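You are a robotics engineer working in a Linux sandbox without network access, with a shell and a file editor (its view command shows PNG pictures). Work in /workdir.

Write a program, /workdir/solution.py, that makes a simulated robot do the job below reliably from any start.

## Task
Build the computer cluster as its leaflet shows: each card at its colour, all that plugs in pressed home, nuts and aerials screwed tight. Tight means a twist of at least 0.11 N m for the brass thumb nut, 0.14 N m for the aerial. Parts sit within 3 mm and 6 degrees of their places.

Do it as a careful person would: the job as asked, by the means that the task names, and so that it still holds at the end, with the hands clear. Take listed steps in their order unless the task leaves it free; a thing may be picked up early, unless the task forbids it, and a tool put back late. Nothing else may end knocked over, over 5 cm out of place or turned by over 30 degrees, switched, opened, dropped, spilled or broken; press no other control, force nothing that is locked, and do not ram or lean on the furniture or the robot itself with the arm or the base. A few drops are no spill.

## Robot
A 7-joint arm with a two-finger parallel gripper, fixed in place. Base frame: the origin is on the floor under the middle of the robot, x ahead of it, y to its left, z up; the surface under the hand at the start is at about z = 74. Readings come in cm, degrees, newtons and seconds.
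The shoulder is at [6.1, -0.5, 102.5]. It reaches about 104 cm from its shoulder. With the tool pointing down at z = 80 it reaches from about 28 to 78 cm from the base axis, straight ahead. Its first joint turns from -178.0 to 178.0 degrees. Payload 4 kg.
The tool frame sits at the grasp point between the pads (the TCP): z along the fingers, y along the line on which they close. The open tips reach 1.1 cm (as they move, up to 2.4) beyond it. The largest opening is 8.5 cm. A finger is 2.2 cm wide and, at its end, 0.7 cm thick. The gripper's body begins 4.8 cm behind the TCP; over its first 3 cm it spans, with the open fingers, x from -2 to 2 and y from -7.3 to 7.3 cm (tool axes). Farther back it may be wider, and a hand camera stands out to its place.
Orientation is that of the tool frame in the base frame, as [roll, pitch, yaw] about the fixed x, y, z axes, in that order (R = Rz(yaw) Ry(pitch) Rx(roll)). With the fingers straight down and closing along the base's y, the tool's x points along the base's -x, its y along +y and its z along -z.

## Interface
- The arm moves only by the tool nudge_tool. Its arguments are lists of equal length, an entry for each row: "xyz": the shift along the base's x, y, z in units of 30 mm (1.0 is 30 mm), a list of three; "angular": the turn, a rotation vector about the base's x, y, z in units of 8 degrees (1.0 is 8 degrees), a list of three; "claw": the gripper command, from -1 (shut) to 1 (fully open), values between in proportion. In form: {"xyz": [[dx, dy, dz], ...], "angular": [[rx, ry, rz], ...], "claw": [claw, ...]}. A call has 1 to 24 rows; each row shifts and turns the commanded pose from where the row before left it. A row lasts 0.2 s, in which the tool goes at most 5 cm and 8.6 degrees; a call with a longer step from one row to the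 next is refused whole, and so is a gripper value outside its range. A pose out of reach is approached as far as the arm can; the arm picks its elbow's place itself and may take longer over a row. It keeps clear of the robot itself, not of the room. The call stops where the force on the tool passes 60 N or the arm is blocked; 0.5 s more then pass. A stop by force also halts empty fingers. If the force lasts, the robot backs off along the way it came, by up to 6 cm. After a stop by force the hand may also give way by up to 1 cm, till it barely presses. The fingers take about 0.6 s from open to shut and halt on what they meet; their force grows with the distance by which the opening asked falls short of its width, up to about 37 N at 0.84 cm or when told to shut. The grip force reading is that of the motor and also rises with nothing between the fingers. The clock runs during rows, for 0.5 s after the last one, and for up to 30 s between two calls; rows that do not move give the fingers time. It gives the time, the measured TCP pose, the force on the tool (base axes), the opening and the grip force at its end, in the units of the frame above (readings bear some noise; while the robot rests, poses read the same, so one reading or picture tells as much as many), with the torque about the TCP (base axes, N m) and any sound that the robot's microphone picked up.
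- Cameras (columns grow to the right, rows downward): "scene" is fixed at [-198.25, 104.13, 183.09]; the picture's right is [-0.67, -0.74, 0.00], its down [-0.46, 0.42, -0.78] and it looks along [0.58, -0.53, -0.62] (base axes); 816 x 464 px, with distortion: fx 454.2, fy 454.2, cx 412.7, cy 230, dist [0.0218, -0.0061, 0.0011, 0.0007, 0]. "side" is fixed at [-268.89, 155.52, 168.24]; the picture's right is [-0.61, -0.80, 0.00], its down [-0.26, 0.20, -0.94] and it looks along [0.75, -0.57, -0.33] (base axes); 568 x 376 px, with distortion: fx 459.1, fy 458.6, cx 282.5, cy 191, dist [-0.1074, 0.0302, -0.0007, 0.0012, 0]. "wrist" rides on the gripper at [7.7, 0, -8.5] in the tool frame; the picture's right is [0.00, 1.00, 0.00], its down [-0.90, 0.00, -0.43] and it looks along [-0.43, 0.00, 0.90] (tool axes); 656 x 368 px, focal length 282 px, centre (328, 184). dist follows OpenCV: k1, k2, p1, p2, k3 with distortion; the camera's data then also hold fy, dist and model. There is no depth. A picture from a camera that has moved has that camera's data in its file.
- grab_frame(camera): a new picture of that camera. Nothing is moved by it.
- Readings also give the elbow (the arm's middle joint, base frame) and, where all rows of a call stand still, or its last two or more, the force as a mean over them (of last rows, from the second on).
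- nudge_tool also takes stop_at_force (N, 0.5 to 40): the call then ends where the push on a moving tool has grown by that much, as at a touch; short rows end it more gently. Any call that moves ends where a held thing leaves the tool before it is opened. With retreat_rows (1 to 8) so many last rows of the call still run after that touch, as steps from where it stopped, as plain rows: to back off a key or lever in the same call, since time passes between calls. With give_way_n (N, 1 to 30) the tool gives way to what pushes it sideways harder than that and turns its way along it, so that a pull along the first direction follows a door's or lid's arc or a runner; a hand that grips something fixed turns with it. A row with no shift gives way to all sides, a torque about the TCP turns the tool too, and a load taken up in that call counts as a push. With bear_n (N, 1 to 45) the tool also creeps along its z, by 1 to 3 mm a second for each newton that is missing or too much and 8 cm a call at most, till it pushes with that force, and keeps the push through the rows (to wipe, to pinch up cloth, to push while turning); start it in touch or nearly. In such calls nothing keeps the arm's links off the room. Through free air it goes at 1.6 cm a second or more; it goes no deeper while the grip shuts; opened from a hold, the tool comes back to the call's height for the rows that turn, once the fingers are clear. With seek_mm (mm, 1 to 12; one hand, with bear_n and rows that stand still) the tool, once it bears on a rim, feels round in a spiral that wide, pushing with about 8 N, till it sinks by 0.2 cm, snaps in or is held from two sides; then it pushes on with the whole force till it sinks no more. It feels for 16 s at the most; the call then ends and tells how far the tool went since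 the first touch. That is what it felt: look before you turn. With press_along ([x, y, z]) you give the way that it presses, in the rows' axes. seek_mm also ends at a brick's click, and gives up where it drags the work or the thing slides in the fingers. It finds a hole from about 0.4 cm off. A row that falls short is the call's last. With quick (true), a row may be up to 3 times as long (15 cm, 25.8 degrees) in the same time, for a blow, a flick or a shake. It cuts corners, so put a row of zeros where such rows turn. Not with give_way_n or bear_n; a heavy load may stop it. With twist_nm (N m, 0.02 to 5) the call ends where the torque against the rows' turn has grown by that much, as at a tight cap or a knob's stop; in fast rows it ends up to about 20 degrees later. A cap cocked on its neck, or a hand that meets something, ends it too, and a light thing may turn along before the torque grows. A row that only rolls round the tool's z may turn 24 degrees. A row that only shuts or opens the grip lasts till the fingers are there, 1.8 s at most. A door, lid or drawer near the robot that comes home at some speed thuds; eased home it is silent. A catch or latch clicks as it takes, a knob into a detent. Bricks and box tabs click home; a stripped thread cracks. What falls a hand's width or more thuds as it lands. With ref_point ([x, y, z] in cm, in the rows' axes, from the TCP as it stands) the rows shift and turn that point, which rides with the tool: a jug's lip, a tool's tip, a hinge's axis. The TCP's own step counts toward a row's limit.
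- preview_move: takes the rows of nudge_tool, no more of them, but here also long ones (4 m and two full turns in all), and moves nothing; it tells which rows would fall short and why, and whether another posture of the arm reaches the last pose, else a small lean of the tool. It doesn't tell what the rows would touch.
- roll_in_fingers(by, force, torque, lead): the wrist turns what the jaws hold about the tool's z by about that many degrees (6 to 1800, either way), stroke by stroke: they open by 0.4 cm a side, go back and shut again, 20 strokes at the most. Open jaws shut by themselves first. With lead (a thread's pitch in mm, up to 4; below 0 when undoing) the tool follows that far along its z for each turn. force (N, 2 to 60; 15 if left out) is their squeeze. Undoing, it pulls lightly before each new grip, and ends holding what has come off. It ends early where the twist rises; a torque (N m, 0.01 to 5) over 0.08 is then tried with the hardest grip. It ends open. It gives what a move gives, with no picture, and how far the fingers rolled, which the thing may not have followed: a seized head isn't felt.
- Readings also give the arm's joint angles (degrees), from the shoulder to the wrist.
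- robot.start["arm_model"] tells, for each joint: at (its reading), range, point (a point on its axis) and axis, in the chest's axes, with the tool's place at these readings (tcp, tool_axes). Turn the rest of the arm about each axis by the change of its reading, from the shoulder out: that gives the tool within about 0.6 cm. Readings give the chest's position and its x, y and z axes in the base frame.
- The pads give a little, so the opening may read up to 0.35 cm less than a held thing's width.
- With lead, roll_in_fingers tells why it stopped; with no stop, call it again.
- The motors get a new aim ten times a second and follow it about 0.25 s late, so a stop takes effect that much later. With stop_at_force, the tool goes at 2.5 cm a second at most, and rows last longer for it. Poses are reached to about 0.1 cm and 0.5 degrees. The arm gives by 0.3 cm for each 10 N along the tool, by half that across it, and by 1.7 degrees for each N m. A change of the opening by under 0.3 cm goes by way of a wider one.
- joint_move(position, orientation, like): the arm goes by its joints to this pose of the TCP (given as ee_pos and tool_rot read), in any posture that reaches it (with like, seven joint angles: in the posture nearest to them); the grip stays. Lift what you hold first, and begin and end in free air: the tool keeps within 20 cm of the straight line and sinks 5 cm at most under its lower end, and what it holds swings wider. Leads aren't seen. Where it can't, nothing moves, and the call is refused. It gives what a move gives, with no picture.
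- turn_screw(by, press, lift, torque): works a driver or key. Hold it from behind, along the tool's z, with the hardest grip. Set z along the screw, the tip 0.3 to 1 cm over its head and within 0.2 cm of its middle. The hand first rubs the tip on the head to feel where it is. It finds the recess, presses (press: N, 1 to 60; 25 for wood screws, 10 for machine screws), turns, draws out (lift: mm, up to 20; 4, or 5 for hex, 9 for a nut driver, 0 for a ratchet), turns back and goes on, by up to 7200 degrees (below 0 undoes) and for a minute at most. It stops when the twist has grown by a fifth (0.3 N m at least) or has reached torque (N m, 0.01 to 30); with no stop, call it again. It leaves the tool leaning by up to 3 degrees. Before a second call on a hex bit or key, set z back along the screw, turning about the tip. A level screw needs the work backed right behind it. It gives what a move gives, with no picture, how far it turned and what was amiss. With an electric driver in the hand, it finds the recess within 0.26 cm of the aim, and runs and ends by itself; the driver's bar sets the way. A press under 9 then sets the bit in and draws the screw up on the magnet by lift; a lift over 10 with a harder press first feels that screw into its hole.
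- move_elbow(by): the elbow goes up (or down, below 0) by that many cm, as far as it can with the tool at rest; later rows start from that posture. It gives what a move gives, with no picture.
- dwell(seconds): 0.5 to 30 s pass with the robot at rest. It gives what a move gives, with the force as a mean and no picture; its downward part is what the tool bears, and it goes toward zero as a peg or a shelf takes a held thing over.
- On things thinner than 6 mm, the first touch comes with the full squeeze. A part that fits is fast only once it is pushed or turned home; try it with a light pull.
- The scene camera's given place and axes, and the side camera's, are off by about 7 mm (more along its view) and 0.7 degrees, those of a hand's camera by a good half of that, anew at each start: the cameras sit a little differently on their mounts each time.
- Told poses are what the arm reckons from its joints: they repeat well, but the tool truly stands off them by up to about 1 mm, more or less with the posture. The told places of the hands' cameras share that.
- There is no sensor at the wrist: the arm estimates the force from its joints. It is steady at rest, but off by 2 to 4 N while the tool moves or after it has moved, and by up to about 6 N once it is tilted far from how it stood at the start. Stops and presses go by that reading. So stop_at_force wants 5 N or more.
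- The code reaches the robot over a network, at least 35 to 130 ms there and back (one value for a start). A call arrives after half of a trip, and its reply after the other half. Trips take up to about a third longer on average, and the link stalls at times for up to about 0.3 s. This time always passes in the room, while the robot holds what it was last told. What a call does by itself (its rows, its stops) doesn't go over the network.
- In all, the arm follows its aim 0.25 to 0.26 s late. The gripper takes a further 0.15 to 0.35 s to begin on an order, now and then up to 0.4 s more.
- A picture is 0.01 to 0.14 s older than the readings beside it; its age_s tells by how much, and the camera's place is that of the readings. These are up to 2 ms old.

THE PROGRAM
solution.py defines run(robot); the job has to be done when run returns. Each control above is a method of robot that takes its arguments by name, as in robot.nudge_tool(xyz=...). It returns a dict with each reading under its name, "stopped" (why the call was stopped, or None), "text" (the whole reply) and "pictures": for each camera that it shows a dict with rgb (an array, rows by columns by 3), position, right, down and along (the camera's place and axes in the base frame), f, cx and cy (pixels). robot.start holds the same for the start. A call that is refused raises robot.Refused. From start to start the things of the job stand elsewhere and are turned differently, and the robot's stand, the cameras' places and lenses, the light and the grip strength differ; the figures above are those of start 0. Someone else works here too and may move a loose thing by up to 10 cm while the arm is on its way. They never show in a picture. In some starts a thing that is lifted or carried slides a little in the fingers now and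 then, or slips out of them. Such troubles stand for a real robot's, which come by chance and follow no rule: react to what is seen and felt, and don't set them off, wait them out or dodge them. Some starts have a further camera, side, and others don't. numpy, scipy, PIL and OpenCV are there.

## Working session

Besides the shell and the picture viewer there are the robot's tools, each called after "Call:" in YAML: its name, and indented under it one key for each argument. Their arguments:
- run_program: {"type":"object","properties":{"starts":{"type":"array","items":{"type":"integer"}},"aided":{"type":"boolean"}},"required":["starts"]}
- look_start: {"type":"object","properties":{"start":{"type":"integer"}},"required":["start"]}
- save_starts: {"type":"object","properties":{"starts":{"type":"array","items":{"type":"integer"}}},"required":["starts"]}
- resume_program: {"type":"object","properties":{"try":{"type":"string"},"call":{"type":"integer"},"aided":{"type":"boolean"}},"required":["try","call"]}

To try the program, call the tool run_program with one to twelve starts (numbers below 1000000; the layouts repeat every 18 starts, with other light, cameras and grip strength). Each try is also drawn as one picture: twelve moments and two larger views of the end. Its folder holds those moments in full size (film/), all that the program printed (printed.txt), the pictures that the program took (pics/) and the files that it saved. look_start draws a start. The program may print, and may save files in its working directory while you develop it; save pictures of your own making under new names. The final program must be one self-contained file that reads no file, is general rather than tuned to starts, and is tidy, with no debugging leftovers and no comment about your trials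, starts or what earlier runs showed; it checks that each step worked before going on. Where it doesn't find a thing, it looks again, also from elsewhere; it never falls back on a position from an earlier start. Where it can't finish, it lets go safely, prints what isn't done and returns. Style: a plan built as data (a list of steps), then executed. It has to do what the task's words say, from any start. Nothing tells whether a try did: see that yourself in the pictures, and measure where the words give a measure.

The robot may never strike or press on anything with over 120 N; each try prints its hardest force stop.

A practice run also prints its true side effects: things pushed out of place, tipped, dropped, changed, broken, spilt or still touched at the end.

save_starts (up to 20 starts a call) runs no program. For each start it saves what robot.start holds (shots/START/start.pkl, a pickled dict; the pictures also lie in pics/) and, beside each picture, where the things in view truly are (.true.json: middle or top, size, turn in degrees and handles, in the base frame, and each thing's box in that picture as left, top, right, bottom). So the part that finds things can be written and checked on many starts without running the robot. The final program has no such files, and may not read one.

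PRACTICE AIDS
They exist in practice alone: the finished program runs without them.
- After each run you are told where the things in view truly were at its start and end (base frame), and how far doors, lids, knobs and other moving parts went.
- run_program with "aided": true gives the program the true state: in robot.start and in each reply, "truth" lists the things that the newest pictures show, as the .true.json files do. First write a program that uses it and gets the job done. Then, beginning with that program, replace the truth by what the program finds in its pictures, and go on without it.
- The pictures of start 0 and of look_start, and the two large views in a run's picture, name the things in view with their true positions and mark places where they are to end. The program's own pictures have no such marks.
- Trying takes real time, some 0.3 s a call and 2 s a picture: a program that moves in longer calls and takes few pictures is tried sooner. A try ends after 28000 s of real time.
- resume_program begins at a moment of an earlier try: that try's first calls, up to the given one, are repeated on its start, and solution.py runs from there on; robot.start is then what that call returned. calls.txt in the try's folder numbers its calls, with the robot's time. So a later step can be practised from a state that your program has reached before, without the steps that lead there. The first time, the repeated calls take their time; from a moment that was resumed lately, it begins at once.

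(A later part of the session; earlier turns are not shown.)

```bash
cd /workdir && cat src/a_geometry.py src/b_models.py
```

```text
"""Builds the computer cluster as its leaflet shows.

The wrist camera is matched against solid models of the parts to find them, on the table
and in the fingers. The plan (PLAN) lists the leaflet's steps; each is carried out, checked
by force and by sight, and tried again where it did not work. Lengths are in cm.
"""
import itertools
import statistics
from dataclasses import dataclass, field
from functools import cached_property, lru_cache

import cv2
import numpy as np
from scipy.linalg import block_diag
from scipy.spatial import ConvexHull
from scipy.spatial.transform import Rotation

# ---------------------------------------------------------------- poses and solids

EX, EY, EZ = np.eye(3)
norm = np.linalg.norm


def pose(at=(0, 0, 0), axes=None):
    result = np.eye(4)
    result[:3, 3] = at
    if axes is not None:
        result[:3, :3] = axes
    return result


def turn(axis, degrees):
    return pose(axes=cv2.Rodrigues(axis * np.radians(degrees))[0])


def inverse(frame):
    return pose(-frame[:3, 3] @ frame[:3, :3], frame[:3, :3].T)


def apply(frame, points):
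    return np.asarray(points) @ frame[:3, :3].T + frame[:3, 3]


def moved(frame, step):
    """The frame shifted by step[:3] and turned about its origin by step[3:] (radians)."""
    return pose(frame[:3, 3] + step[:3], cv2.Rodrigues(np.array(step[3:], float))[0] @ frame[:3, :3])


def step_between(start, end):
    """The step for which moved(start, step) is end."""
    rotation = Rotation.from_matrix(end[:3, :3] @ start[:3, :3].T)
    return np.r_[end[:3, 3] - start[:3, 3], rotation.as_rotvec()]


def apart(first, second):
    """Distance and angle (degrees) between two poses."""
    step = step_between(first, second)
    return norm(step[:3]), np.degrees(norm(step[3:]))


def raised(frame, height):
    return pose(EZ * height) @ frame


def unit(vectors):
    return vectors / (norm(vectors, axis=-1, keepdims=True) + 1e-12)


def aligned(frame, axis, target, pivot):
    """The frame turned about the pivot by the least that takes the axis to the target."""
    rotation = Rotation.align_vectors(target, axis)[0].as_matrix()
    return pose(pivot, rotation) @ pose(-pivot) @ frame


def levelled(frame):
    return aligned(frame, frame[:3, 2], EZ, frame[:3, 3])


def bearing_of(vector):
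    return np.degrees(np.arctan2(vector[1], vector[0]))


class Solid:
    """A convex body between two counter-clockwise rings of corners."""

    def __init__(self, lower, upper, paint, rounded=False):
        count = len(lower)
        self.paint, self.rounded = paint, rounded
        self.corners = np.vstack([lower, upper]).astype(float)
        ring = np.arange(count)
        onward = (ring + 1) % count
        triples = self.corners[np.vstack([np.c_[ring, onward, ring + count],
                                          [2, 1, 0], [count, count + 1, count + 2]])]
        normals = unit(np.cross(triples[:, 1] - triples[:, 0], triples[:, 2] - triples[:, 0]))
        self.planes = np.c_[normals, -(normals * triples[:, 0]).sum(1)]
        self.edges = self.corners[np.vstack([np.c_[ring, onward], np.c_[ring, onward] + count,
                                             np.c_[onward, onward + count]])]
        self.edge_normals = normals[np.vstack([np.c_[ring, np.full(count, count)],
                                               np.c_[ring, np.full(count, count + 1)],
                                               np.c_[ring, onward]])]
        self.outline_only = np.r_[np.zeros(2 * count, bool), np.full(count, rounded)]

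    def placed(self, at):
        return Solid(*np.split(apply(at, self.corners), 2), self.paint, self.rounded)


def box(width, depth, bottom, top, paint, x=0.0, y=0.0):
    ring = np.array([[-1, -1], [1, -1], [1, 1], [-1, 1]]) * [width / 2, depth / 2] + [x, y]
    return Solid(np.c_[ring, [bottom] * 4], np.c_[ring, [top] * 4], paint)


def rod(diameter, bottom, top, paint, x=0.0, y=0.0, sides=12, top_diameter=None):
    """A prism or cone; with more than six sides it stands for a round one."""
    angles = np.arange(sides) * 2 * np.pi / sides
    ring = np.c_[np.cos(angles), np.sin(angles)] / 2
    upper = ring * (top_diameter or diameter) + [x, y]
    return Solid(np.c_[ring * diameter + [x, y], [bottom] * sides], np.c_[upper, [top] * sides],
                 paint, rounded=sides > 6)


def slab(width, section, paint):
    """A convex section in the y-z plane, drawn out along x."""
    ring = np.array(section)[ConvexHull(section).vertices]
    return Solid(*(np.c_[[side * width / 2] * len(ring), ring] for side in (-1, 1)), paint)


def pocket(width, depth, wall, bottom, top, paint, x=0.0, y=0.0):
    """Four walls round an opening of the given width and depth."""
    return [solid for side in (-1, 1) for solid in (
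        box(wall, depth + 2 * wall, bottom, top, paint, x + side * (width + wall) / 2, y),
        box(width, wall, bottom, top, paint, x, y + side * (depth + wall) / 2))]


class Shape:
    """Several solids as one rigid body, in arrays."""
    FACES = 14

    def __init__(self, solids):
        self.solids = solids
        self.planes = np.array([np.resize(s.planes, (self.FACES, 4)) for s in solids])
        self.corners = np.array([np.resize(s.corners, (2 * self.FACES, 3)) for s in solids])
        self.edges = np.vstack([s.edges for s in solids])
        self.edge_normals = np.vstack([s.edge_normals for s in solids])
        self.outline_only = np.concatenate([s.outline_only for s in solids])
        self.edge_solid = np.repeat(np.arange(len(solids)), [len(s.edges) for s in solids])
        self.paints = np.array([s.paint for s in solids], float)
        self.low, self.high = self.corners.min((0, 1)), self.corners.max((0, 1))
        self.middle = (self.low + self.high) / 2
        self.radius = norm(self.high - self.middle)

    @cached_property
    def dots(self):
        """Points all along the edges."""
        return np.vstack([np.linspace(start, end, min(int(norm(end - start) * 3) + 1, 60), False)
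                          for start, end in self.edges])

    def distance(self, points, limit):
        """How near the points come (below 0 if inside), or the limit if they stay farther off."""
        points = points[((points > self.low - limit) & (points < self.high + limit)).all(1)]
        point, solid = np.nonzero(((points[:, None] > self.corners.min(1) - limit)
                                   & (points[:, None] < self.corners.max(1) + limit)).all(2))
        planes = self.planes[solid]
        outside = np.einsum("nfk,nk->nf", planes[..., :3], points[point]) + planes[..., 3]
        return outside.max(1).min(initial=limit)


def clearance(shape, at, bodies, limit=1.0):
    """The gap between a shape and bodies, which are (shape, pose) pairs, up to the limit."""
    for other, other_at in bodies:
        relative = inverse(other_at) @ at
        if norm(apply(relative, shape.middle) - other.middle) < shape.radius + other.radius + limit:
            limit = other.distance(apply(relative, shape.dots), limit)
            limit = shape.distance(apply(inverse(relative), other.dots), limit)
    return limit

# ---------------------------------------------------------------- what the things look like

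# A paint is a colour as seen from above, and how surely it shows as that.
# The hand's paint only hides what is behind it.
MAT, WOOD, HAND = (120, 140, 145, 0.6), (206, 176, 128, 0.6), (0, 0, 0, -1)
CREAM, WHITE, PAPER = (212, 206, 186, 1), (244, 246, 234, 1), (290, 280, 255, 0.3)
BOARD, BLACK, GRAPHITE = (66, 66, 65, 1), (37, 34, 30, 1), (80, 81, 79, 1)
SILVER, STEEL, FINS = (215, 215, 210, 0.5), (195, 198, 194, 0.3), (140, 136, 140, 0.2)
BRASS, ORANGE, TIN = (204, 165, 62, 0.7), (250, 150, 80, 1), (175, 165, 142, 0.6)
TEAL, PURPLE = (72, 180, 170, 1), (130, 96, 178, 1)
CARD_PAINTS = {"red": (235, 92, 78, 1), "yellow": (244, 210, 112, 1),
               "green": (90, 175, 116, 1), "blue": (90, 135, 219, 1)}

TABLE = 74.0
BOARD_TOP = 1.06
CARD_HEIGHT = 8.35
SLOTS = dict(zip(CARD_PAINTS, (-4.8, -1.6, 1.6, 4.8)))
POSTS = [(-7.8, -1.4), (7.8, -1.4)]
JACKS = [(-13.26, 7.4), (13.26, 7.4)]
ROUND = 0


@dataclass(eq=False)
class Kind:
    """A sort of thing. Its first solid is the one to grip; its origin is under its foot."""
    name: str
    shape: Shape
    symmetry: int = 2       # how often it is the same in a turn about z, or ROUND
    jaws: tuple = ()        # its axes along which the fingers may close, the best first
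    alike: tuple = ()       # other directions that may point down, with the thing as good as upright
    pockets: list = field(default_factory=list)     # of a rack: (kind, place) pairs

    def twins(self, step=15):
        """The turns about z that leave the thing as it is."""
        return [turn(EZ, angle) for angle in range(0, 360, 360 // self.symmetry if self.symmetry else step)]

    @cached_property
    def rests(self):
        """The poses in which it can rest on level ground, upright first."""
        if not self.jaws:
            return [pose()]
        planes = ConvexHull(self.shape.corners.reshape(-1, 3)).equations
        weight = self.shape.middle * 0.7 + self.shape.solids[0].corners.mean(0) * 0.3
        downs, rests = [-EZ, *self.alike], [pose()]
        for down, offset in zip(planes[:, :3], planes[:, 3]):
            foot = weight - down * (weight @ down + offset)
            known = max((apply(twin, downs) @ down).max() for twin in self.twins())
            if (planes[:, :3] @ foot + planes[:, 3]).max() < 1e-6 and known < 0.98:
                tip = Rotation.align_vectors(-EZ, down)[0].as_matrix()
                downs.append(down)
                rests.append(pose(-tip @ foot, tip))
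        return rests


def card_shape(paint):
    return Shape([box(1.6, 5.6, 6.95, CARD_HEIGHT, paint), box(0.16, 6.4, 0.75, 6.95, paint),
                  box(0.16, 4.0, 0, 0.75, BRASS, y=0.65), box(0.8, 2.6, 2.7, 5.3, FINS, x=0.48),
                  box(0.42, 1.03, 8, CARD_HEIGHT + 0.002, BLACK, y=1.4)])


def chassis_shape():
    solids = [box(29.55, 17.55, 0, BOARD_TOP, BOARD), box(30.3, 18.3, 0.78, 0.89, SILVER)]
    for colour, x in SLOTS.items():
        solids.append(box(2.22, 0.92, 1, BOARD_TOP + 0.01, CARD_PAINTS[colour], x, -4.3))
        solids += [box(0.94, 0.75, BOARD_TOP, 6.2, CREAM, x, y) for y in (-3.23, 3.23)]
    for place in POSTS:
        solids += [rod(1.1, BOARD_TOP, 9.6, BRASS, *place, sides=6), rod(0.48, 9.6, 11, SILVER, *place)]
    for place in JACKS:
        solids += [rod(1.32, BOARD_TOP, 3, BRASS, *place, sides=6), rod(0.54, 3, 4, SILVER, *place)]
    for width, depth, top, x, y in ((2, 6, 2.6, -10.2, 0), (0.8, 6, 2.6, -13.4, 0),
                                    (0.8, 5.4, 3.2, 10.4, 0), (0.8, 5.4, 3.2, 13.4, 0),
                                    (2.6, 0.6, 1.9, -5.2, -6.9), (1.4, 0.8, 1.9, 5.2, -6.9)):
        solids += pocket(width + 0.03, depth + 0.03, 0.34, BOARD_TOP, top, CREAM, x, y)
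    return Shape(solids)


def rack(name, plate, foot, wall_top, pockets, symmetry=2):
    """A plate with pockets, given as (kind, x, width, depth); one without a width is a peg."""
    solids = [plate]
    for _, x, width, depth in pockets:
        solids += (pocket(width, depth, 0.3, 0.35, wall_top, CREAM, x) if width
                   else [rod(depth, 0.35, wall_top, CREAM, x)])
    return Kind(name, Shape(solids), symmetry, pockets=[(p[0], pose((p[1], 0, foot))) for p in pockets])


POWER = Kind("power module", Shape([box(5.1, 2.54, 0.75, 2.6, PURPLE), box(4.7, 2.42, 2.6, 3.35, FINS),
                                    box(2.6, 0.6, 0, 0.75, BLACK)]), jaws=(1, 0))
RADIO = Kind("radio module", Shape([box(3.75, 2.37, 0.77, 2.55, TEAL), box(2.45, 1.53, 2.5, 2.56, TIN),
                                    box(1.4, 0.8, 0, 0.77, BLACK)]), jaws=(1, 0))
FILTER = Kind("dust filter", Shape([box(0.8, 6, 0, 7, ORANGE)]
                                   + [box(0.81, 1.45, 0.6, 5.5, BLACK, y=y) for y in (-1.75, 0, 1.75)]),
              jaws=(0, 1))
FAN = Kind("fan", Shape([box(2, 5.9, 0, 5.94, GRAPHITE)]), jaws=(0, 1), alike=(EY, EZ))
DRIVE = Kind("drive", Shape([box(0.8, 5.4, 0, 7.8, STEEL)]), jaws=(0, 1))
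CARDS = {colour: Kind(f"{colour} card", card_shape(paint), 1, (0, 1))
         for colour, paint in CARD_PAINTS.items()}
BAR = Kind("locking bar", Shape([box(17.37, 1.49, 0, 0.78, SILVER)]
                                + [rod(0.56, -0.002, 0.782, GRAPHITE, x) for x, _ in POSTS]),
           jaws=(1,), alike=(EZ,))
NUT = Kind("thumb nut", Shape([rod(2.19, 0, 1.28, BRASS), rod(0.58, -0.002, 1.282, BLACK)]),
           ROUND, (0,), alike=(EZ,))
STICK = Kind("boot stick", Shape([box(0.79, 1.58, 0.75, 3.38, WHITE), box(0.28, 0.84, 0, 0.75, STEEL)]),
             jaws=(0, 1))
AERIAL = Kind("aerial", Shape([rod(1.22, 2.5, 8.9, BLACK, top_diameter=0.75), rod(1.26, 0, 2.5, BLACK)]),
              ROUND, (0,))
CHASSIS = Kind("chassis", chassis_shape(), 1)
LEAFLET = Kind("leaflet", Shape([solid.placed(turn(EX, -30)) for solid in (
    box(42, 0.2, 0.3, 31, PAPER), box(11.2, 0.22, 1.4, 8.2, BOARD, x=12.5))]), 1)
GROUND = Shape([box(400, 400, TABLE - 20, TABLE, MAT)])
RACKS = [
    rack("card rack", box(15.6, 8.4, 0, 0.35, CREAM), 0.41, 1.7,
         [(CARDS[colour], x, 0.22, 6.5)
          for colour, x in zip(("yellow", "blue", "red", "green"), (-5.4, -1.8, 1.8, 5.4))], 1),
    rack("drive rack", box(15.6, 7.6, 0, 0.35, CREAM), 0.4, 1.7,
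         [(DRIVE, -5.2, 0.9, 5.5), (DRIVE, -1.2, 0.9, 5.5), (FILTER, 2.8, 0.9, 6.1)], 1),
    rack("stick rack", box(15, 3, 0, 0.35, CREAM), 0.5, 1.25,
         [(STICK, x, 0.3, 0.86) for x in (-5.1, -1.7, 1.7, 5.1)]),
    rack("aerial rack", box(8, 3, 0, 0.35, CREAM), 0.4, 1.3, [(AERIAL, x, 0, 0.45) for x in (-2, 2)]),
    rack("module rack", box(16, 4.4, 0, 0.35, CREAM), 0.45, 1.2,
         [(POWER, -4.2, 2.7, 0.7), (RADIO, 4, 1.5, 0.9)], 1),
]


def finger_tip(opening):
    """How far the finger tips reach beyond the TCP."""
    return np.sqrt(5.749 ** 2 - (opening / 2 - 0.55) ** 2) - 3.3


@lru_cache(maxsize=None)
def hand_shape(opening, whole=True):
    """The fingers with their links, and if whole also the palm, the wrist and the camera."""
    y, z, wide = opening / 2, finger_tip(opening), 6.4 + 0.11 * opening
    sections = [
        (2.2, [(y, z), (y + 0.7, z), (y + 0.7, z - 3.75), (y, z - 3.75)]),
        (1.6, [(y + 0.6, z - 0.1), (y + 1.2, z - 0.8), (y + 1.55, z - 3.4), (y + 0.6, z - 3.75)]),
        (1.6, [(y + 0.3, z - 3.8), (y + 1.5, z - 3.4), (y + 3.2, z - 4.5), (y + 0.3, z - 5.5)]),
        (3.3, [(y + 0.2, z - 4.4), (y + 0.9, z - 3.9), (y + 1.6, z - 4.3), (2.6, -8.5), (0.6, -8.5)]),
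        (2.7, [(y + 1.4, z - 5), (y + 2.9, z - 4.4), (wide, -6.8), (wide, -9.5), (2, -9.5)])]
    solids = [slab(width, np.multiply(section, (side, 1)), HAND)
              for width, section in sections for side in (-1, 1)]
    if whole:
        solids += [box(4, 6, -7.8, -4.8, HAND), box(7.6, 9, -12, -7.8, HAND),
                   box(6.2, 9.6, -12.5, -7.2, HAND, x=6.6), rod(10, -35, -12, HAND)]
    return Shape(solids)
```

```bash
cd /workdir && cat src/c_vision.py src/d_search.py
```

```text
# ---------------------------------------------------------------- matching models to pictures

NOMINAL_MOUNT = pose((7.7, 0, -8.5), np.c_[[0, 1, 0], unit(np.array([-0.903, 0, -0.4296])),
                                           unit(np.array([-0.4296, 0, 0.903]))])


@dataclass
class Lens:
    """How the wrist camera differs from what is told: its place on the mount and its colour cast."""
    offset: np.ndarray = field(default_factory=pose)
    gain: np.ndarray = field(default_factory=lambda: np.ones(3, np.float32))


def shaded(colour, upward):
    """The colour of a face whose normal points upward by so much."""
    dimming = 1 - np.clip(upward, -0.3, 1)
    return np.maximum(colour - dimming * (0.38 * colour + 25), 5)


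def tone(colours):
    """Logarithmic brightness and chroma."""
    logs = np.log(colours + 15)
    brightness = logs @ np.full(3, 1 / 3, np.float32)
    return brightness, logs - brightness[..., None]


def likeness(colours, paint):
    """From 0 to 1, how well the colours pass for the paint in some light."""
    brightness, chroma = tone(colours)
    brightest, hue = tone(paint)
    darkest = tone(shaded(paint, 0))[0]
    hue = hue * np.clip((chroma * hue).sum(-1) / ((hue * hue).sum(-1) + 1e-6), 0.8, 2)[..., None]
    off_hue = norm(chroma - hue, axis=-1) / (0.035 + 0.15 * norm(hue, axis=-1) + 3 * np.exp(-brightness))
    off_light = (brightness - np.clip(brightness, darkest - 0.3, brightest + 0.3)) / 0.2
    return np.exp(-(off_hue ** 2 + off_light ** 2) / 2)


@lru_cache(maxsize=None)
def likeness_table(paint):
    """The likeness of 64 x 64 x 64 colours to a paint."""
    return np.float32(likeness(np.mgrid[:64, :64, :64].reshape(3, -1).T * 5, np.array(paint[:3])))


class View:
    """A wrist picture, with the told pose of its camera and the fingers that show in it."""

    def __init__(self, picture, opening, lens):
        self.rgb = picture["rgb"]
        self.focal = picture["f"]
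        self.centre = np.array([picture["cx"], picture["cy"]]) - 0.5
        left, _, right = np.linalg.svd(np.c_[picture["right"], picture["down"], picture["along"]])
        self.told = pose(picture["position"], left @ right)
        self.hand = hand_shape(round(opening, 1), False), self.told @ inverse(NOMINAL_MOUNT)
        self.lens = lens

    @property
    def camera(self):
        return self.told @ self.lens.offset

    @cached_property
    def smooth(self):
        return cv2.GaussianBlur(self.rgb * self.lens.gain, (0, 0), 0.6)

    @cached_property
    def colour_index(self):
        return np.int32(np.minimum(np.rint(self.smooth / 5), 63) @ np.float32([64 * 64, 64, 1]))

    def pixels(self, local):
        """Pixels of points that are given in the camera's frame."""
        return local[..., :2] / np.maximum(local[..., 2:], 0.5) * self.focal + self.centre

    def project(self, points):
        return self.pixels(apply(inverse(self.camera), points))

    def rays(self, pixels):
        return np.c_[(pixels - self.centre) / self.focal, np.ones(len(pixels))]

    def at_height(self, pixels, height):
        camera = self.camera
        rays = self.rays(np.atleast_2d(pixels)) @ camera[:3, :3].T
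        return camera[:3, 3] + rays * (height - camera[2, 3]) / np.minimum(rays[:, 2:], -1e-3)

    def inside(self, pixels, margin=3):
        size = np.array(self.rgb.shape[1::-1])
        return ((pixels > margin) & (pixels < size - 1 - margin)).all(-1)

    def colours(self, pixels):
        """Colours at an array (n, m, 2) of pixels."""
        return cv2.remap(self.smooth, pixels.astype(np.float32), None, cv2.INTER_LINEAR,
                         borderMode=cv2.BORDER_REPLICATE)


class Tracer:
    """Casts a view's rays at bodies, which are (shape, pose) pairs."""

    def __init__(self, view, bodies):
        self.view = view
        bodies = bodies + [view.hand]
        to_camera = inverse(view.camera)
        self.up = to_camera[:3, 2]
        self.planes = np.vstack([s.planes @ inverse(to_camera @ at) for s, at in bodies])
        corners = np.vstack([apply(to_camera @ at, s.corners) for s, at in bodies])
        pixels = view.pixels(corners)
        self.low, self.high = pixels.min(1), pixels.max(1)
        self.high[corners[..., 2].max(1) < 0.5] = -np.inf
        self.paints = np.vstack([s.paints for s, _ in bodies] + [MAT])

    def cast(self, pixels):
        """Depth, solid (-1 for none) and face normal at which each pixel's ray ends."""
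        depth = np.full(len(pixels), np.inf)
        solid = np.full(len(pixels), -1)
        normal = np.tile(self.up, (len(pixels), 1))
        x, y = pixels[:, :1], pixels[:, 1:]
        ray, near = np.nonzero((x > self.low[:, 0]) & (x < self.high[:, 0])
                               & (y > self.low[:, 1]) & (y < self.high[:, 1]))
        planes = self.planes[near]
        slope = np.einsum("nfk,nk->nf", planes[..., :3], self.view.rays(pixels)[ray])
        reach = -planes[..., 3] / np.where(slope == 0, 1e-12, slope)
        entries = np.where(slope < 0, reach, -np.inf)
        entry = entries.max(1)
        hits = np.flatnonzero((entry > 0) & (entry < np.where(slope >= 0, reach, np.inf).min(1)))
        hits = hits[np.argsort(-entry[hits])]
        depth[ray[hits]], solid[ray[hits]] = entry[hits], near[hits]
        normal[ray[hits]] = planes[hits, entries[hits].argmax(1), :3]
        return depth, solid, normal

    def shades(self, pixels):
        """Expected colour, how sure that colour is, and the solid at each pixel."""
        _, solid, normal = self.cast(pixels)
        return shaded(self.paints[solid, :3], normal @ self.up[:, None]), self.paints[solid, 3], solid


class Outline:
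    """Points on those edges of a shape that a view should show, with the contrast expected."""

    def __init__(self, view, shape, at, others, spacing=4.0):
        self.view = view
        local = inverse(view.camera) @ at
        ends = apply(local, shape.edges)
        facing = np.einsum("efk,ek->ef", shape.edge_normals @ local[:3, :3].T, ends[:, 0]) < 0
        shown = facing.any(1) & ~(shape.outline_only & facing.all(1)) & (ends[..., 2].min(1) > 1)
        run = np.diff(view.pixels(ends), axis=1)[:, 0]
        length = norm(run, axis=1)
        counts = np.minimum(np.where(shown & (length > 1.5), np.ceil(length / spacing), 0), 150)
        counts = counts.astype(int)
        edge = np.repeat(np.arange(len(counts)), counts)
        share = (np.arange(len(edge)) - (np.cumsum(counts) - counts)[edge] + 0.5) / counts[edge]
        points = shape.edges[edge, 0] + share[:, None] * (shape.edges[edge, 1] - shape.edges[edge, 0])
        across = unit(run[edge, ::-1] * [1, -1])
        seen = apply(local, points)
        pixels = view.pixels(seen)
        tracer = Tracer(view, [(shape, at)] + others)
        probes = pixels + np.array([-2.5, -0.8, 0.8, 2.5])[:, None, None] * across
        colour, sure, solid = (a.reshape((4, len(edge)) + a.shape[1:])
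                               for a in tracer.shades(probes.reshape(-1, 2)))
        contrasts = np.diff(colour, axis=0)
        size, contrast = norm(contrasts[1], axis=1), unit(contrasts[1])
        rival = np.maximum((contrasts[0] * contrast).sum(1), (contrasts[2] * contrast).sum(1))
        keep = (view.inside(pixels) & (tracer.cast(pixels)[0] > seen[:, 2] - 0.04)
                & (solid[1:3] == shape.edge_solid[edge]).any(0) & (sure.min(0) >= 0)
                & (size > 15) & (rival < 0.7 * size))
        self.edge, self.share = edge[keep], share[keep]
        self.points, self.across, self.contrast = points[keep], across[keep], contrast[keep]
        self.sure = (sure[1:3].min(0) * np.clip(size / 60 - 0.5, 0, 1))[keep]
        self.weight = np.clip(size / 80, 0.2, 1)[keep]

    def strength(self, at, reach):
        """How much like the expected edge the picture is, across each point: and the pixels."""
        pixels = self.view.project(apply(at, self.points))
        steps = np.arange(-reach - 1, reach + 1.1, 0.5)
        line = pixels[:, None] + steps[:, None] * self.across[:, None]
        along = self.across[:, None, ::-1] * [-1, 1]
        profile = sum(self.view.colours(line + k * along) for k in (-1.2, 0, 1.2)) / 3
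        slope = profile[:, 2:] - profile[:, :-2]
        size = norm(slope, axis=2)
        agreement = np.einsum("nsk,nk->ns", slope, self.contrast) / (size + 1e-6)
        sure = self.sure[:, None]
        return size * (1 - sure + sure * np.clip(0.4 + 1.5 * agreement, 0, 1)), pixels

    def match(self, at, reach):
        """Offset (pixels) from each point to the likeliest edge within reach, and its weight."""
        if not len(self.points):
            return np.zeros(0), np.zeros(0)
        strength, _ = self.strength(at, reach)
        left, middle, right = strength[:, :-2], strength[:, 1:-1], strength[:, 2:]
        steps = np.arange(middle.shape[1]) * 0.5 - reach
        clarity = np.where((middle >= left) & (middle > right) & (middle > 5), middle / (middle + 15), 0)
        best = (clarity * np.exp(-(steps / reach) ** 2)).argmax(1)
        left, middle, right, clarity = (a[np.arange(len(best)), best] for a in (left, middle, right, clarity))
        fine = 0.25 * (right - left) / np.maximum(2 * middle - left - right, 1e-6)
        return steps[best] + np.clip(fine, -0.25, 0.25), clarity * self.weight

    def gradient(self, at):
        """The points in the base frame, and how each one's offset grows as it moves."""
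        camera = self.view.camera
        points = apply(at, self.points)
        local = apply(inverse(camera), points)
        slope = np.c_[self.across, -(self.across * local[:, :2]).sum(1) / local[:, 2]]
        return points, (slope * self.view.focal / local[:, 2:]) @ camera[:3, :3].T


def fit(shape, at, views, others, slack, reaches=(4, 2.5, 1.5), axes=np.eye(3), lens_slack=None):
    """The pose near the given one at which the shape's edges lie on those in the views.

    Slack tells how far it may be off: three shifts and three turns (degrees) along the axes.
    With lens_slack the camera's offset on its mount is fitted too.
    """
    start, lens = at, views[0].lens
    spread = np.r_[slack, lens_slack or [1e-5] * 6] * np.tile(np.repeat([1, np.pi / 180], 3), 2)
    frame = block_diag(axes, axes, np.eye(6))
    stiffness = frame @ np.diag(spread ** -2) @ frame.T
    for reach in reaches:
        rows = []
        for view in views:
            outline = Outline(view, shape, at, others)
            points, slope = outline.gradient(at)
            mount = view.told[:3, :3]
            rows.append(np.c_[slope, np.cross(points - at[:3, 3], slope), -slope @ mount,
                              np.cross(slope, points - view.camera[:3, 3]) @ mount,
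                              np.transpose(outline.match(at, reach))])
        rows = np.vstack(rows)
        slopes, offsets, weights = rows[:, :12], rows[:, 12], rows[:, 13]
        home = np.r_[step_between(at, start), step_between(lens.offset, pose()) * bool(lens_slack)]
        step = np.zeros(12)
        for tolerance in reach * np.array([0.6, 0.4, 0.3, 0.25]):
            weighted = slopes.T * weights / (1 + ((offsets - slopes @ step) / tolerance) ** 2)
            step = np.linalg.solve(weighted @ slopes + stiffness, weighted @ offsets + stiffness @ home)
        at = moved(at, step[:6])
        if lens_slack:
            lens.offset = moved(lens.offset, step[6:])
    return at


def resemblance(shape, at, views, others):
    """From 0 to 1, how well the views show the shape at that pose; and on how many points."""
    edges, weights, tints = [], [], []
    for view in views:
        outline = Outline(view, shape, at, others, 3)
        if len(outline.points) < 4:
            continue
        offsets, found = outline.match(at, 3)
        tolerance = max(1.0, 0.07 * view.focal / norm(view.camera[:3, 3] - at[:3, 3]))
        edges.extend(found * np.exp(-(offsets / tolerance) ** 2 / 2))
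        weights.extend(outline.weight)
        rim = view.project(apply(at, outline.points))
        grid = np.stack(np.meshgrid(*np.linspace(rim.min(0), rim.max(0), 18)[1:-1].T), -1).reshape(-1, 2)
        solid = Tracer(view, [(shape, at)] + others).cast(grid)[1]
        own = (solid >= 0) & (solid < len(shape.solids))
        tints.extend(likeness(view.colours(grid[None])[0, own], shape.paints[solid[own], :3]))
    if not tints:
        return 0.0, 0
    return sum(edges) / sum(weights) * min(1, np.mean(tints) / 0.6), len(edges)

# ---------------------------------------------------------------- searching the table

def best_views(shape, at, views, others, count=4):
    """The views that show the shape largest and least hidden."""
    points = apply(at, np.vstack([shape.solids[0].corners, shape.middle]) * 0.7 + shape.middle * 0.3)
    merits = []
    for view in views:
        local = apply(inverse(view.camera), points)
        pixels = view.pixels(local)
        shown = view.inside(pixels) & (local[:, 2] > 2)
        if shown.any():
            shown &= Tracer(view, others).cast(pixels)[0] > local[:, 2] - 0.3
        merits.append(shown.mean() ** 2 / norm(local[-1]))
    return [views[k] for k in np.argsort(merits)[::-1][:count] if merits[k] > 0]


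def ring_round(points, margin, height, count=20):
    """Evenly spaced points round the given ones, as seen from above."""
    ring = points[ConvexHull(points[:, :2]).vertices] * [1, 1, 0] + EZ * height
    sides = np.roll(ring, -1, 0) - ring
    ends = np.r_[0, np.cumsum(norm(sides, axis=1))]
    share, side = np.modf(np.interp((np.arange(count) + 0.5) * ends[-1] / count, ends, np.arange(len(ends))))
    side = side.astype(int)
    return ring[side] + share[:, None] * sides[side] + margin * unit(np.cross(sides[side], EZ))


def template(shape, rest):
    """Points on and round a resting shape, each with a paint and a weight for or against it."""
    shape = Shape([solid.placed(rest) for solid in shape.solids])
    spots = shape.low + (shape.high - shape.low) * (np.arange(1, 45)[:, None] * [0.7549, 0.5698, 0] % 1)
    slope = shape.planes[..., 2] + 1e-9
    heights = -(np.einsum("sfk,nk->nsf", shape.planes[..., :2], spots[:, :2]) + shape.planes[..., 3]) / slope
    tops = np.where(slope > 0, heights, np.inf).min(2)
    tops[tops < np.where(slope < 0, heights, -np.inf).max(2)] = -np.inf
    spots[:, 2] = tops.max(1) - 0.15
    on_top = [(spot, shape.solids[k].paint) for spot, k in zip(spots, tops.argmax(1)) if spot[2] > -np.inf]
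    top_paint = statistics.mode(paint for _, paint in on_top)
    top_height = np.median([spot[2] for spot, _ in on_top])
    main, corners = shape.solids[0], shape.corners.reshape(-1, 3)
    points = [(spot, paint, 1 / len(on_top)) for spot, paint in on_top]
    for ring, paint, weight in (
            (ring_round(corners, 0.8, top_height), top_paint, -1),
            (ring_round(main.corners, -0.3, main.corners[:, 2].min() + 0.3), main.paint, 0.7),
            (ring_round(corners, 1.5, TABLE, 12), MAT, 0.5), (ring_round(corners, 1.5, TABLE, 12), WOOD, 0.5)):
        points += [(spot, paint, weight / len(ring)) for spot in ring]
    return points


class TableMap:
    """Looks at a patch of the table from several views at once, for things not yet known."""
    CELL = 0.4

    def __init__(self, views, bodies, low, high):
        self.views, self.low = views, np.asarray(low, float)
        self.size = tuple(int(cells) for cells in (high - self.low) / self.CELL)
        self.free = [self.unexplained(view, bodies) for view in views]
        self.tinted, self.layers = {}, {}

    @staticmethod
    def unexplained(view, bodies):
        """The pixels that neither the hand nor a known body covers."""
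        mask = np.ones(view.rgb.shape[:2], np.float32)
        for shape, at in bodies + [view.hand]:
            for corners in apply(inverse(view.camera) @ at, shape.corners):
                if corners[:, 2].max() > 1:
                    cv2.fillConvexPoly(mask, cv2.convexHull(view.pixels(corners).astype(np.int32)), 0)
        return cv2.erode(mask, np.ones((5, 5)))

    def layer(self, paint, height):
        """For each cell at that height, how much like the paint it looks."""
        if paint not in self.tinted:
            self.tinted[paint] = [
                cv2.blur(cv2.merge([likeness_table(paint)[view.colour_index] * free, free]), (3, 3))
                for view, free in zip(self.views, self.free)]
        if (paint, height) not in self.layers:
            total = 0
            plane = np.array([[self.CELL, 0, self.low[0]], [0, self.CELL, self.low[1]], [0, 0, height], EZ])
            for view, image in zip(self.views, self.tinted[paint]):
                lens = np.c_[EX * view.focal, EY * view.focal, [*view.centre, 1]]
                total = total + cv2.warpPerspective(image, lens @ (inverse(view.camera) @ plane)[:3], self.size,
                                                    flags=cv2.INTER_LINEAR | cv2.WARP_INVERSE_MAP)
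            self.layers[paint, height] = (total[..., 0] + 0.1) / (total[..., 1] + 0.7)
        return self.layers[paint, height]

    def candidates(self, shape, rest, symmetry, count):
        """The likeliest poses of a shape that rests so, each with its score."""
        points = template(shape, rest)
        spots = np.array([spot for spot, _, _ in points])
        radius = norm(spots[:, :2], axis=1).max()
        edge = int(radius / self.CELL) + 2
        layers = [np.pad(self.layer(paint, round(spot[2] * 3) / 3), edge, constant_values=0.14) * weight
                  for spot, paint, weight in points]
        yaws = np.arange(0, 360 / symmetry, 5 if radius > 5 else 15) if symmetry else [0]
        best, best_yaw = np.zeros((2,) + self.size[::-1], np.float32)
        for yaw in yaws:
            score = np.zeros_like(best)
            for layer, (x, y, _) in zip(layers, np.rint(apply(turn(EZ, yaw), spots) / self.CELL).astype(int) + edge):
                score += layer[y:y + self.size[1], x:x + self.size[0]]
            best_yaw[score > best] = yaw
            best = np.maximum(best, score)
        found = []
        while len(found) < count and best.max() > 0.55:
            _, score, _, (x, y) = cv2.minMaxLoc(best)
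            found.append((score, pose([*(self.low + np.array([x, y]) * self.CELL), 0]) @ turn(EZ, best_yaw[y, x])))
            cv2.circle(best, (x, y), int(0.6 * radius / self.CELL) + 1, 0, -1)
        return found


def search(table_map, kind, shape, others):
    """The poses at which the views show a thing of that kind, with their scores, the best first."""
    rests = [raised(rest, TABLE) for rest in kind.rests]
    guesses = [(score, at, rest) for rest in rests for score, at in
               table_map.candidates(shape, rest, kind.symmetry if abs(rest[2, 2]) > 0.99 else 1, 5)]
    guesses.sort(key=lambda guess: -guess[0])
    found = []
    for rank, (_, at, rest) in enumerate(guesses[:5 + 2 * len(rests)]):
        views = best_views(shape, at @ rest, table_map.views, others)
        yaws = (0, 180) if kind.symmetry == 1 or abs(rest[2, 2]) < 0.99 else (0,)
        if rank < len(rests) and shape.radius < 6 and kind.symmetry:
            yaws = [yaw + more for yaw in yaws for more in (0, 45, 90, 135)]
        for yaw in yaws if views else ():
            fitted = fit(shape, at @ turn(EZ, yaw) @ rest, views, others, (2, 2, 0.03, 0.3, 0.3, 30), (7, 5, 3, 2))
            score, points = resemblance(shape, fitted, views, others)
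            found.append((score * points / (points + 15), fitted))
    return sorted(found, key=lambda entry: -entry[0])
```

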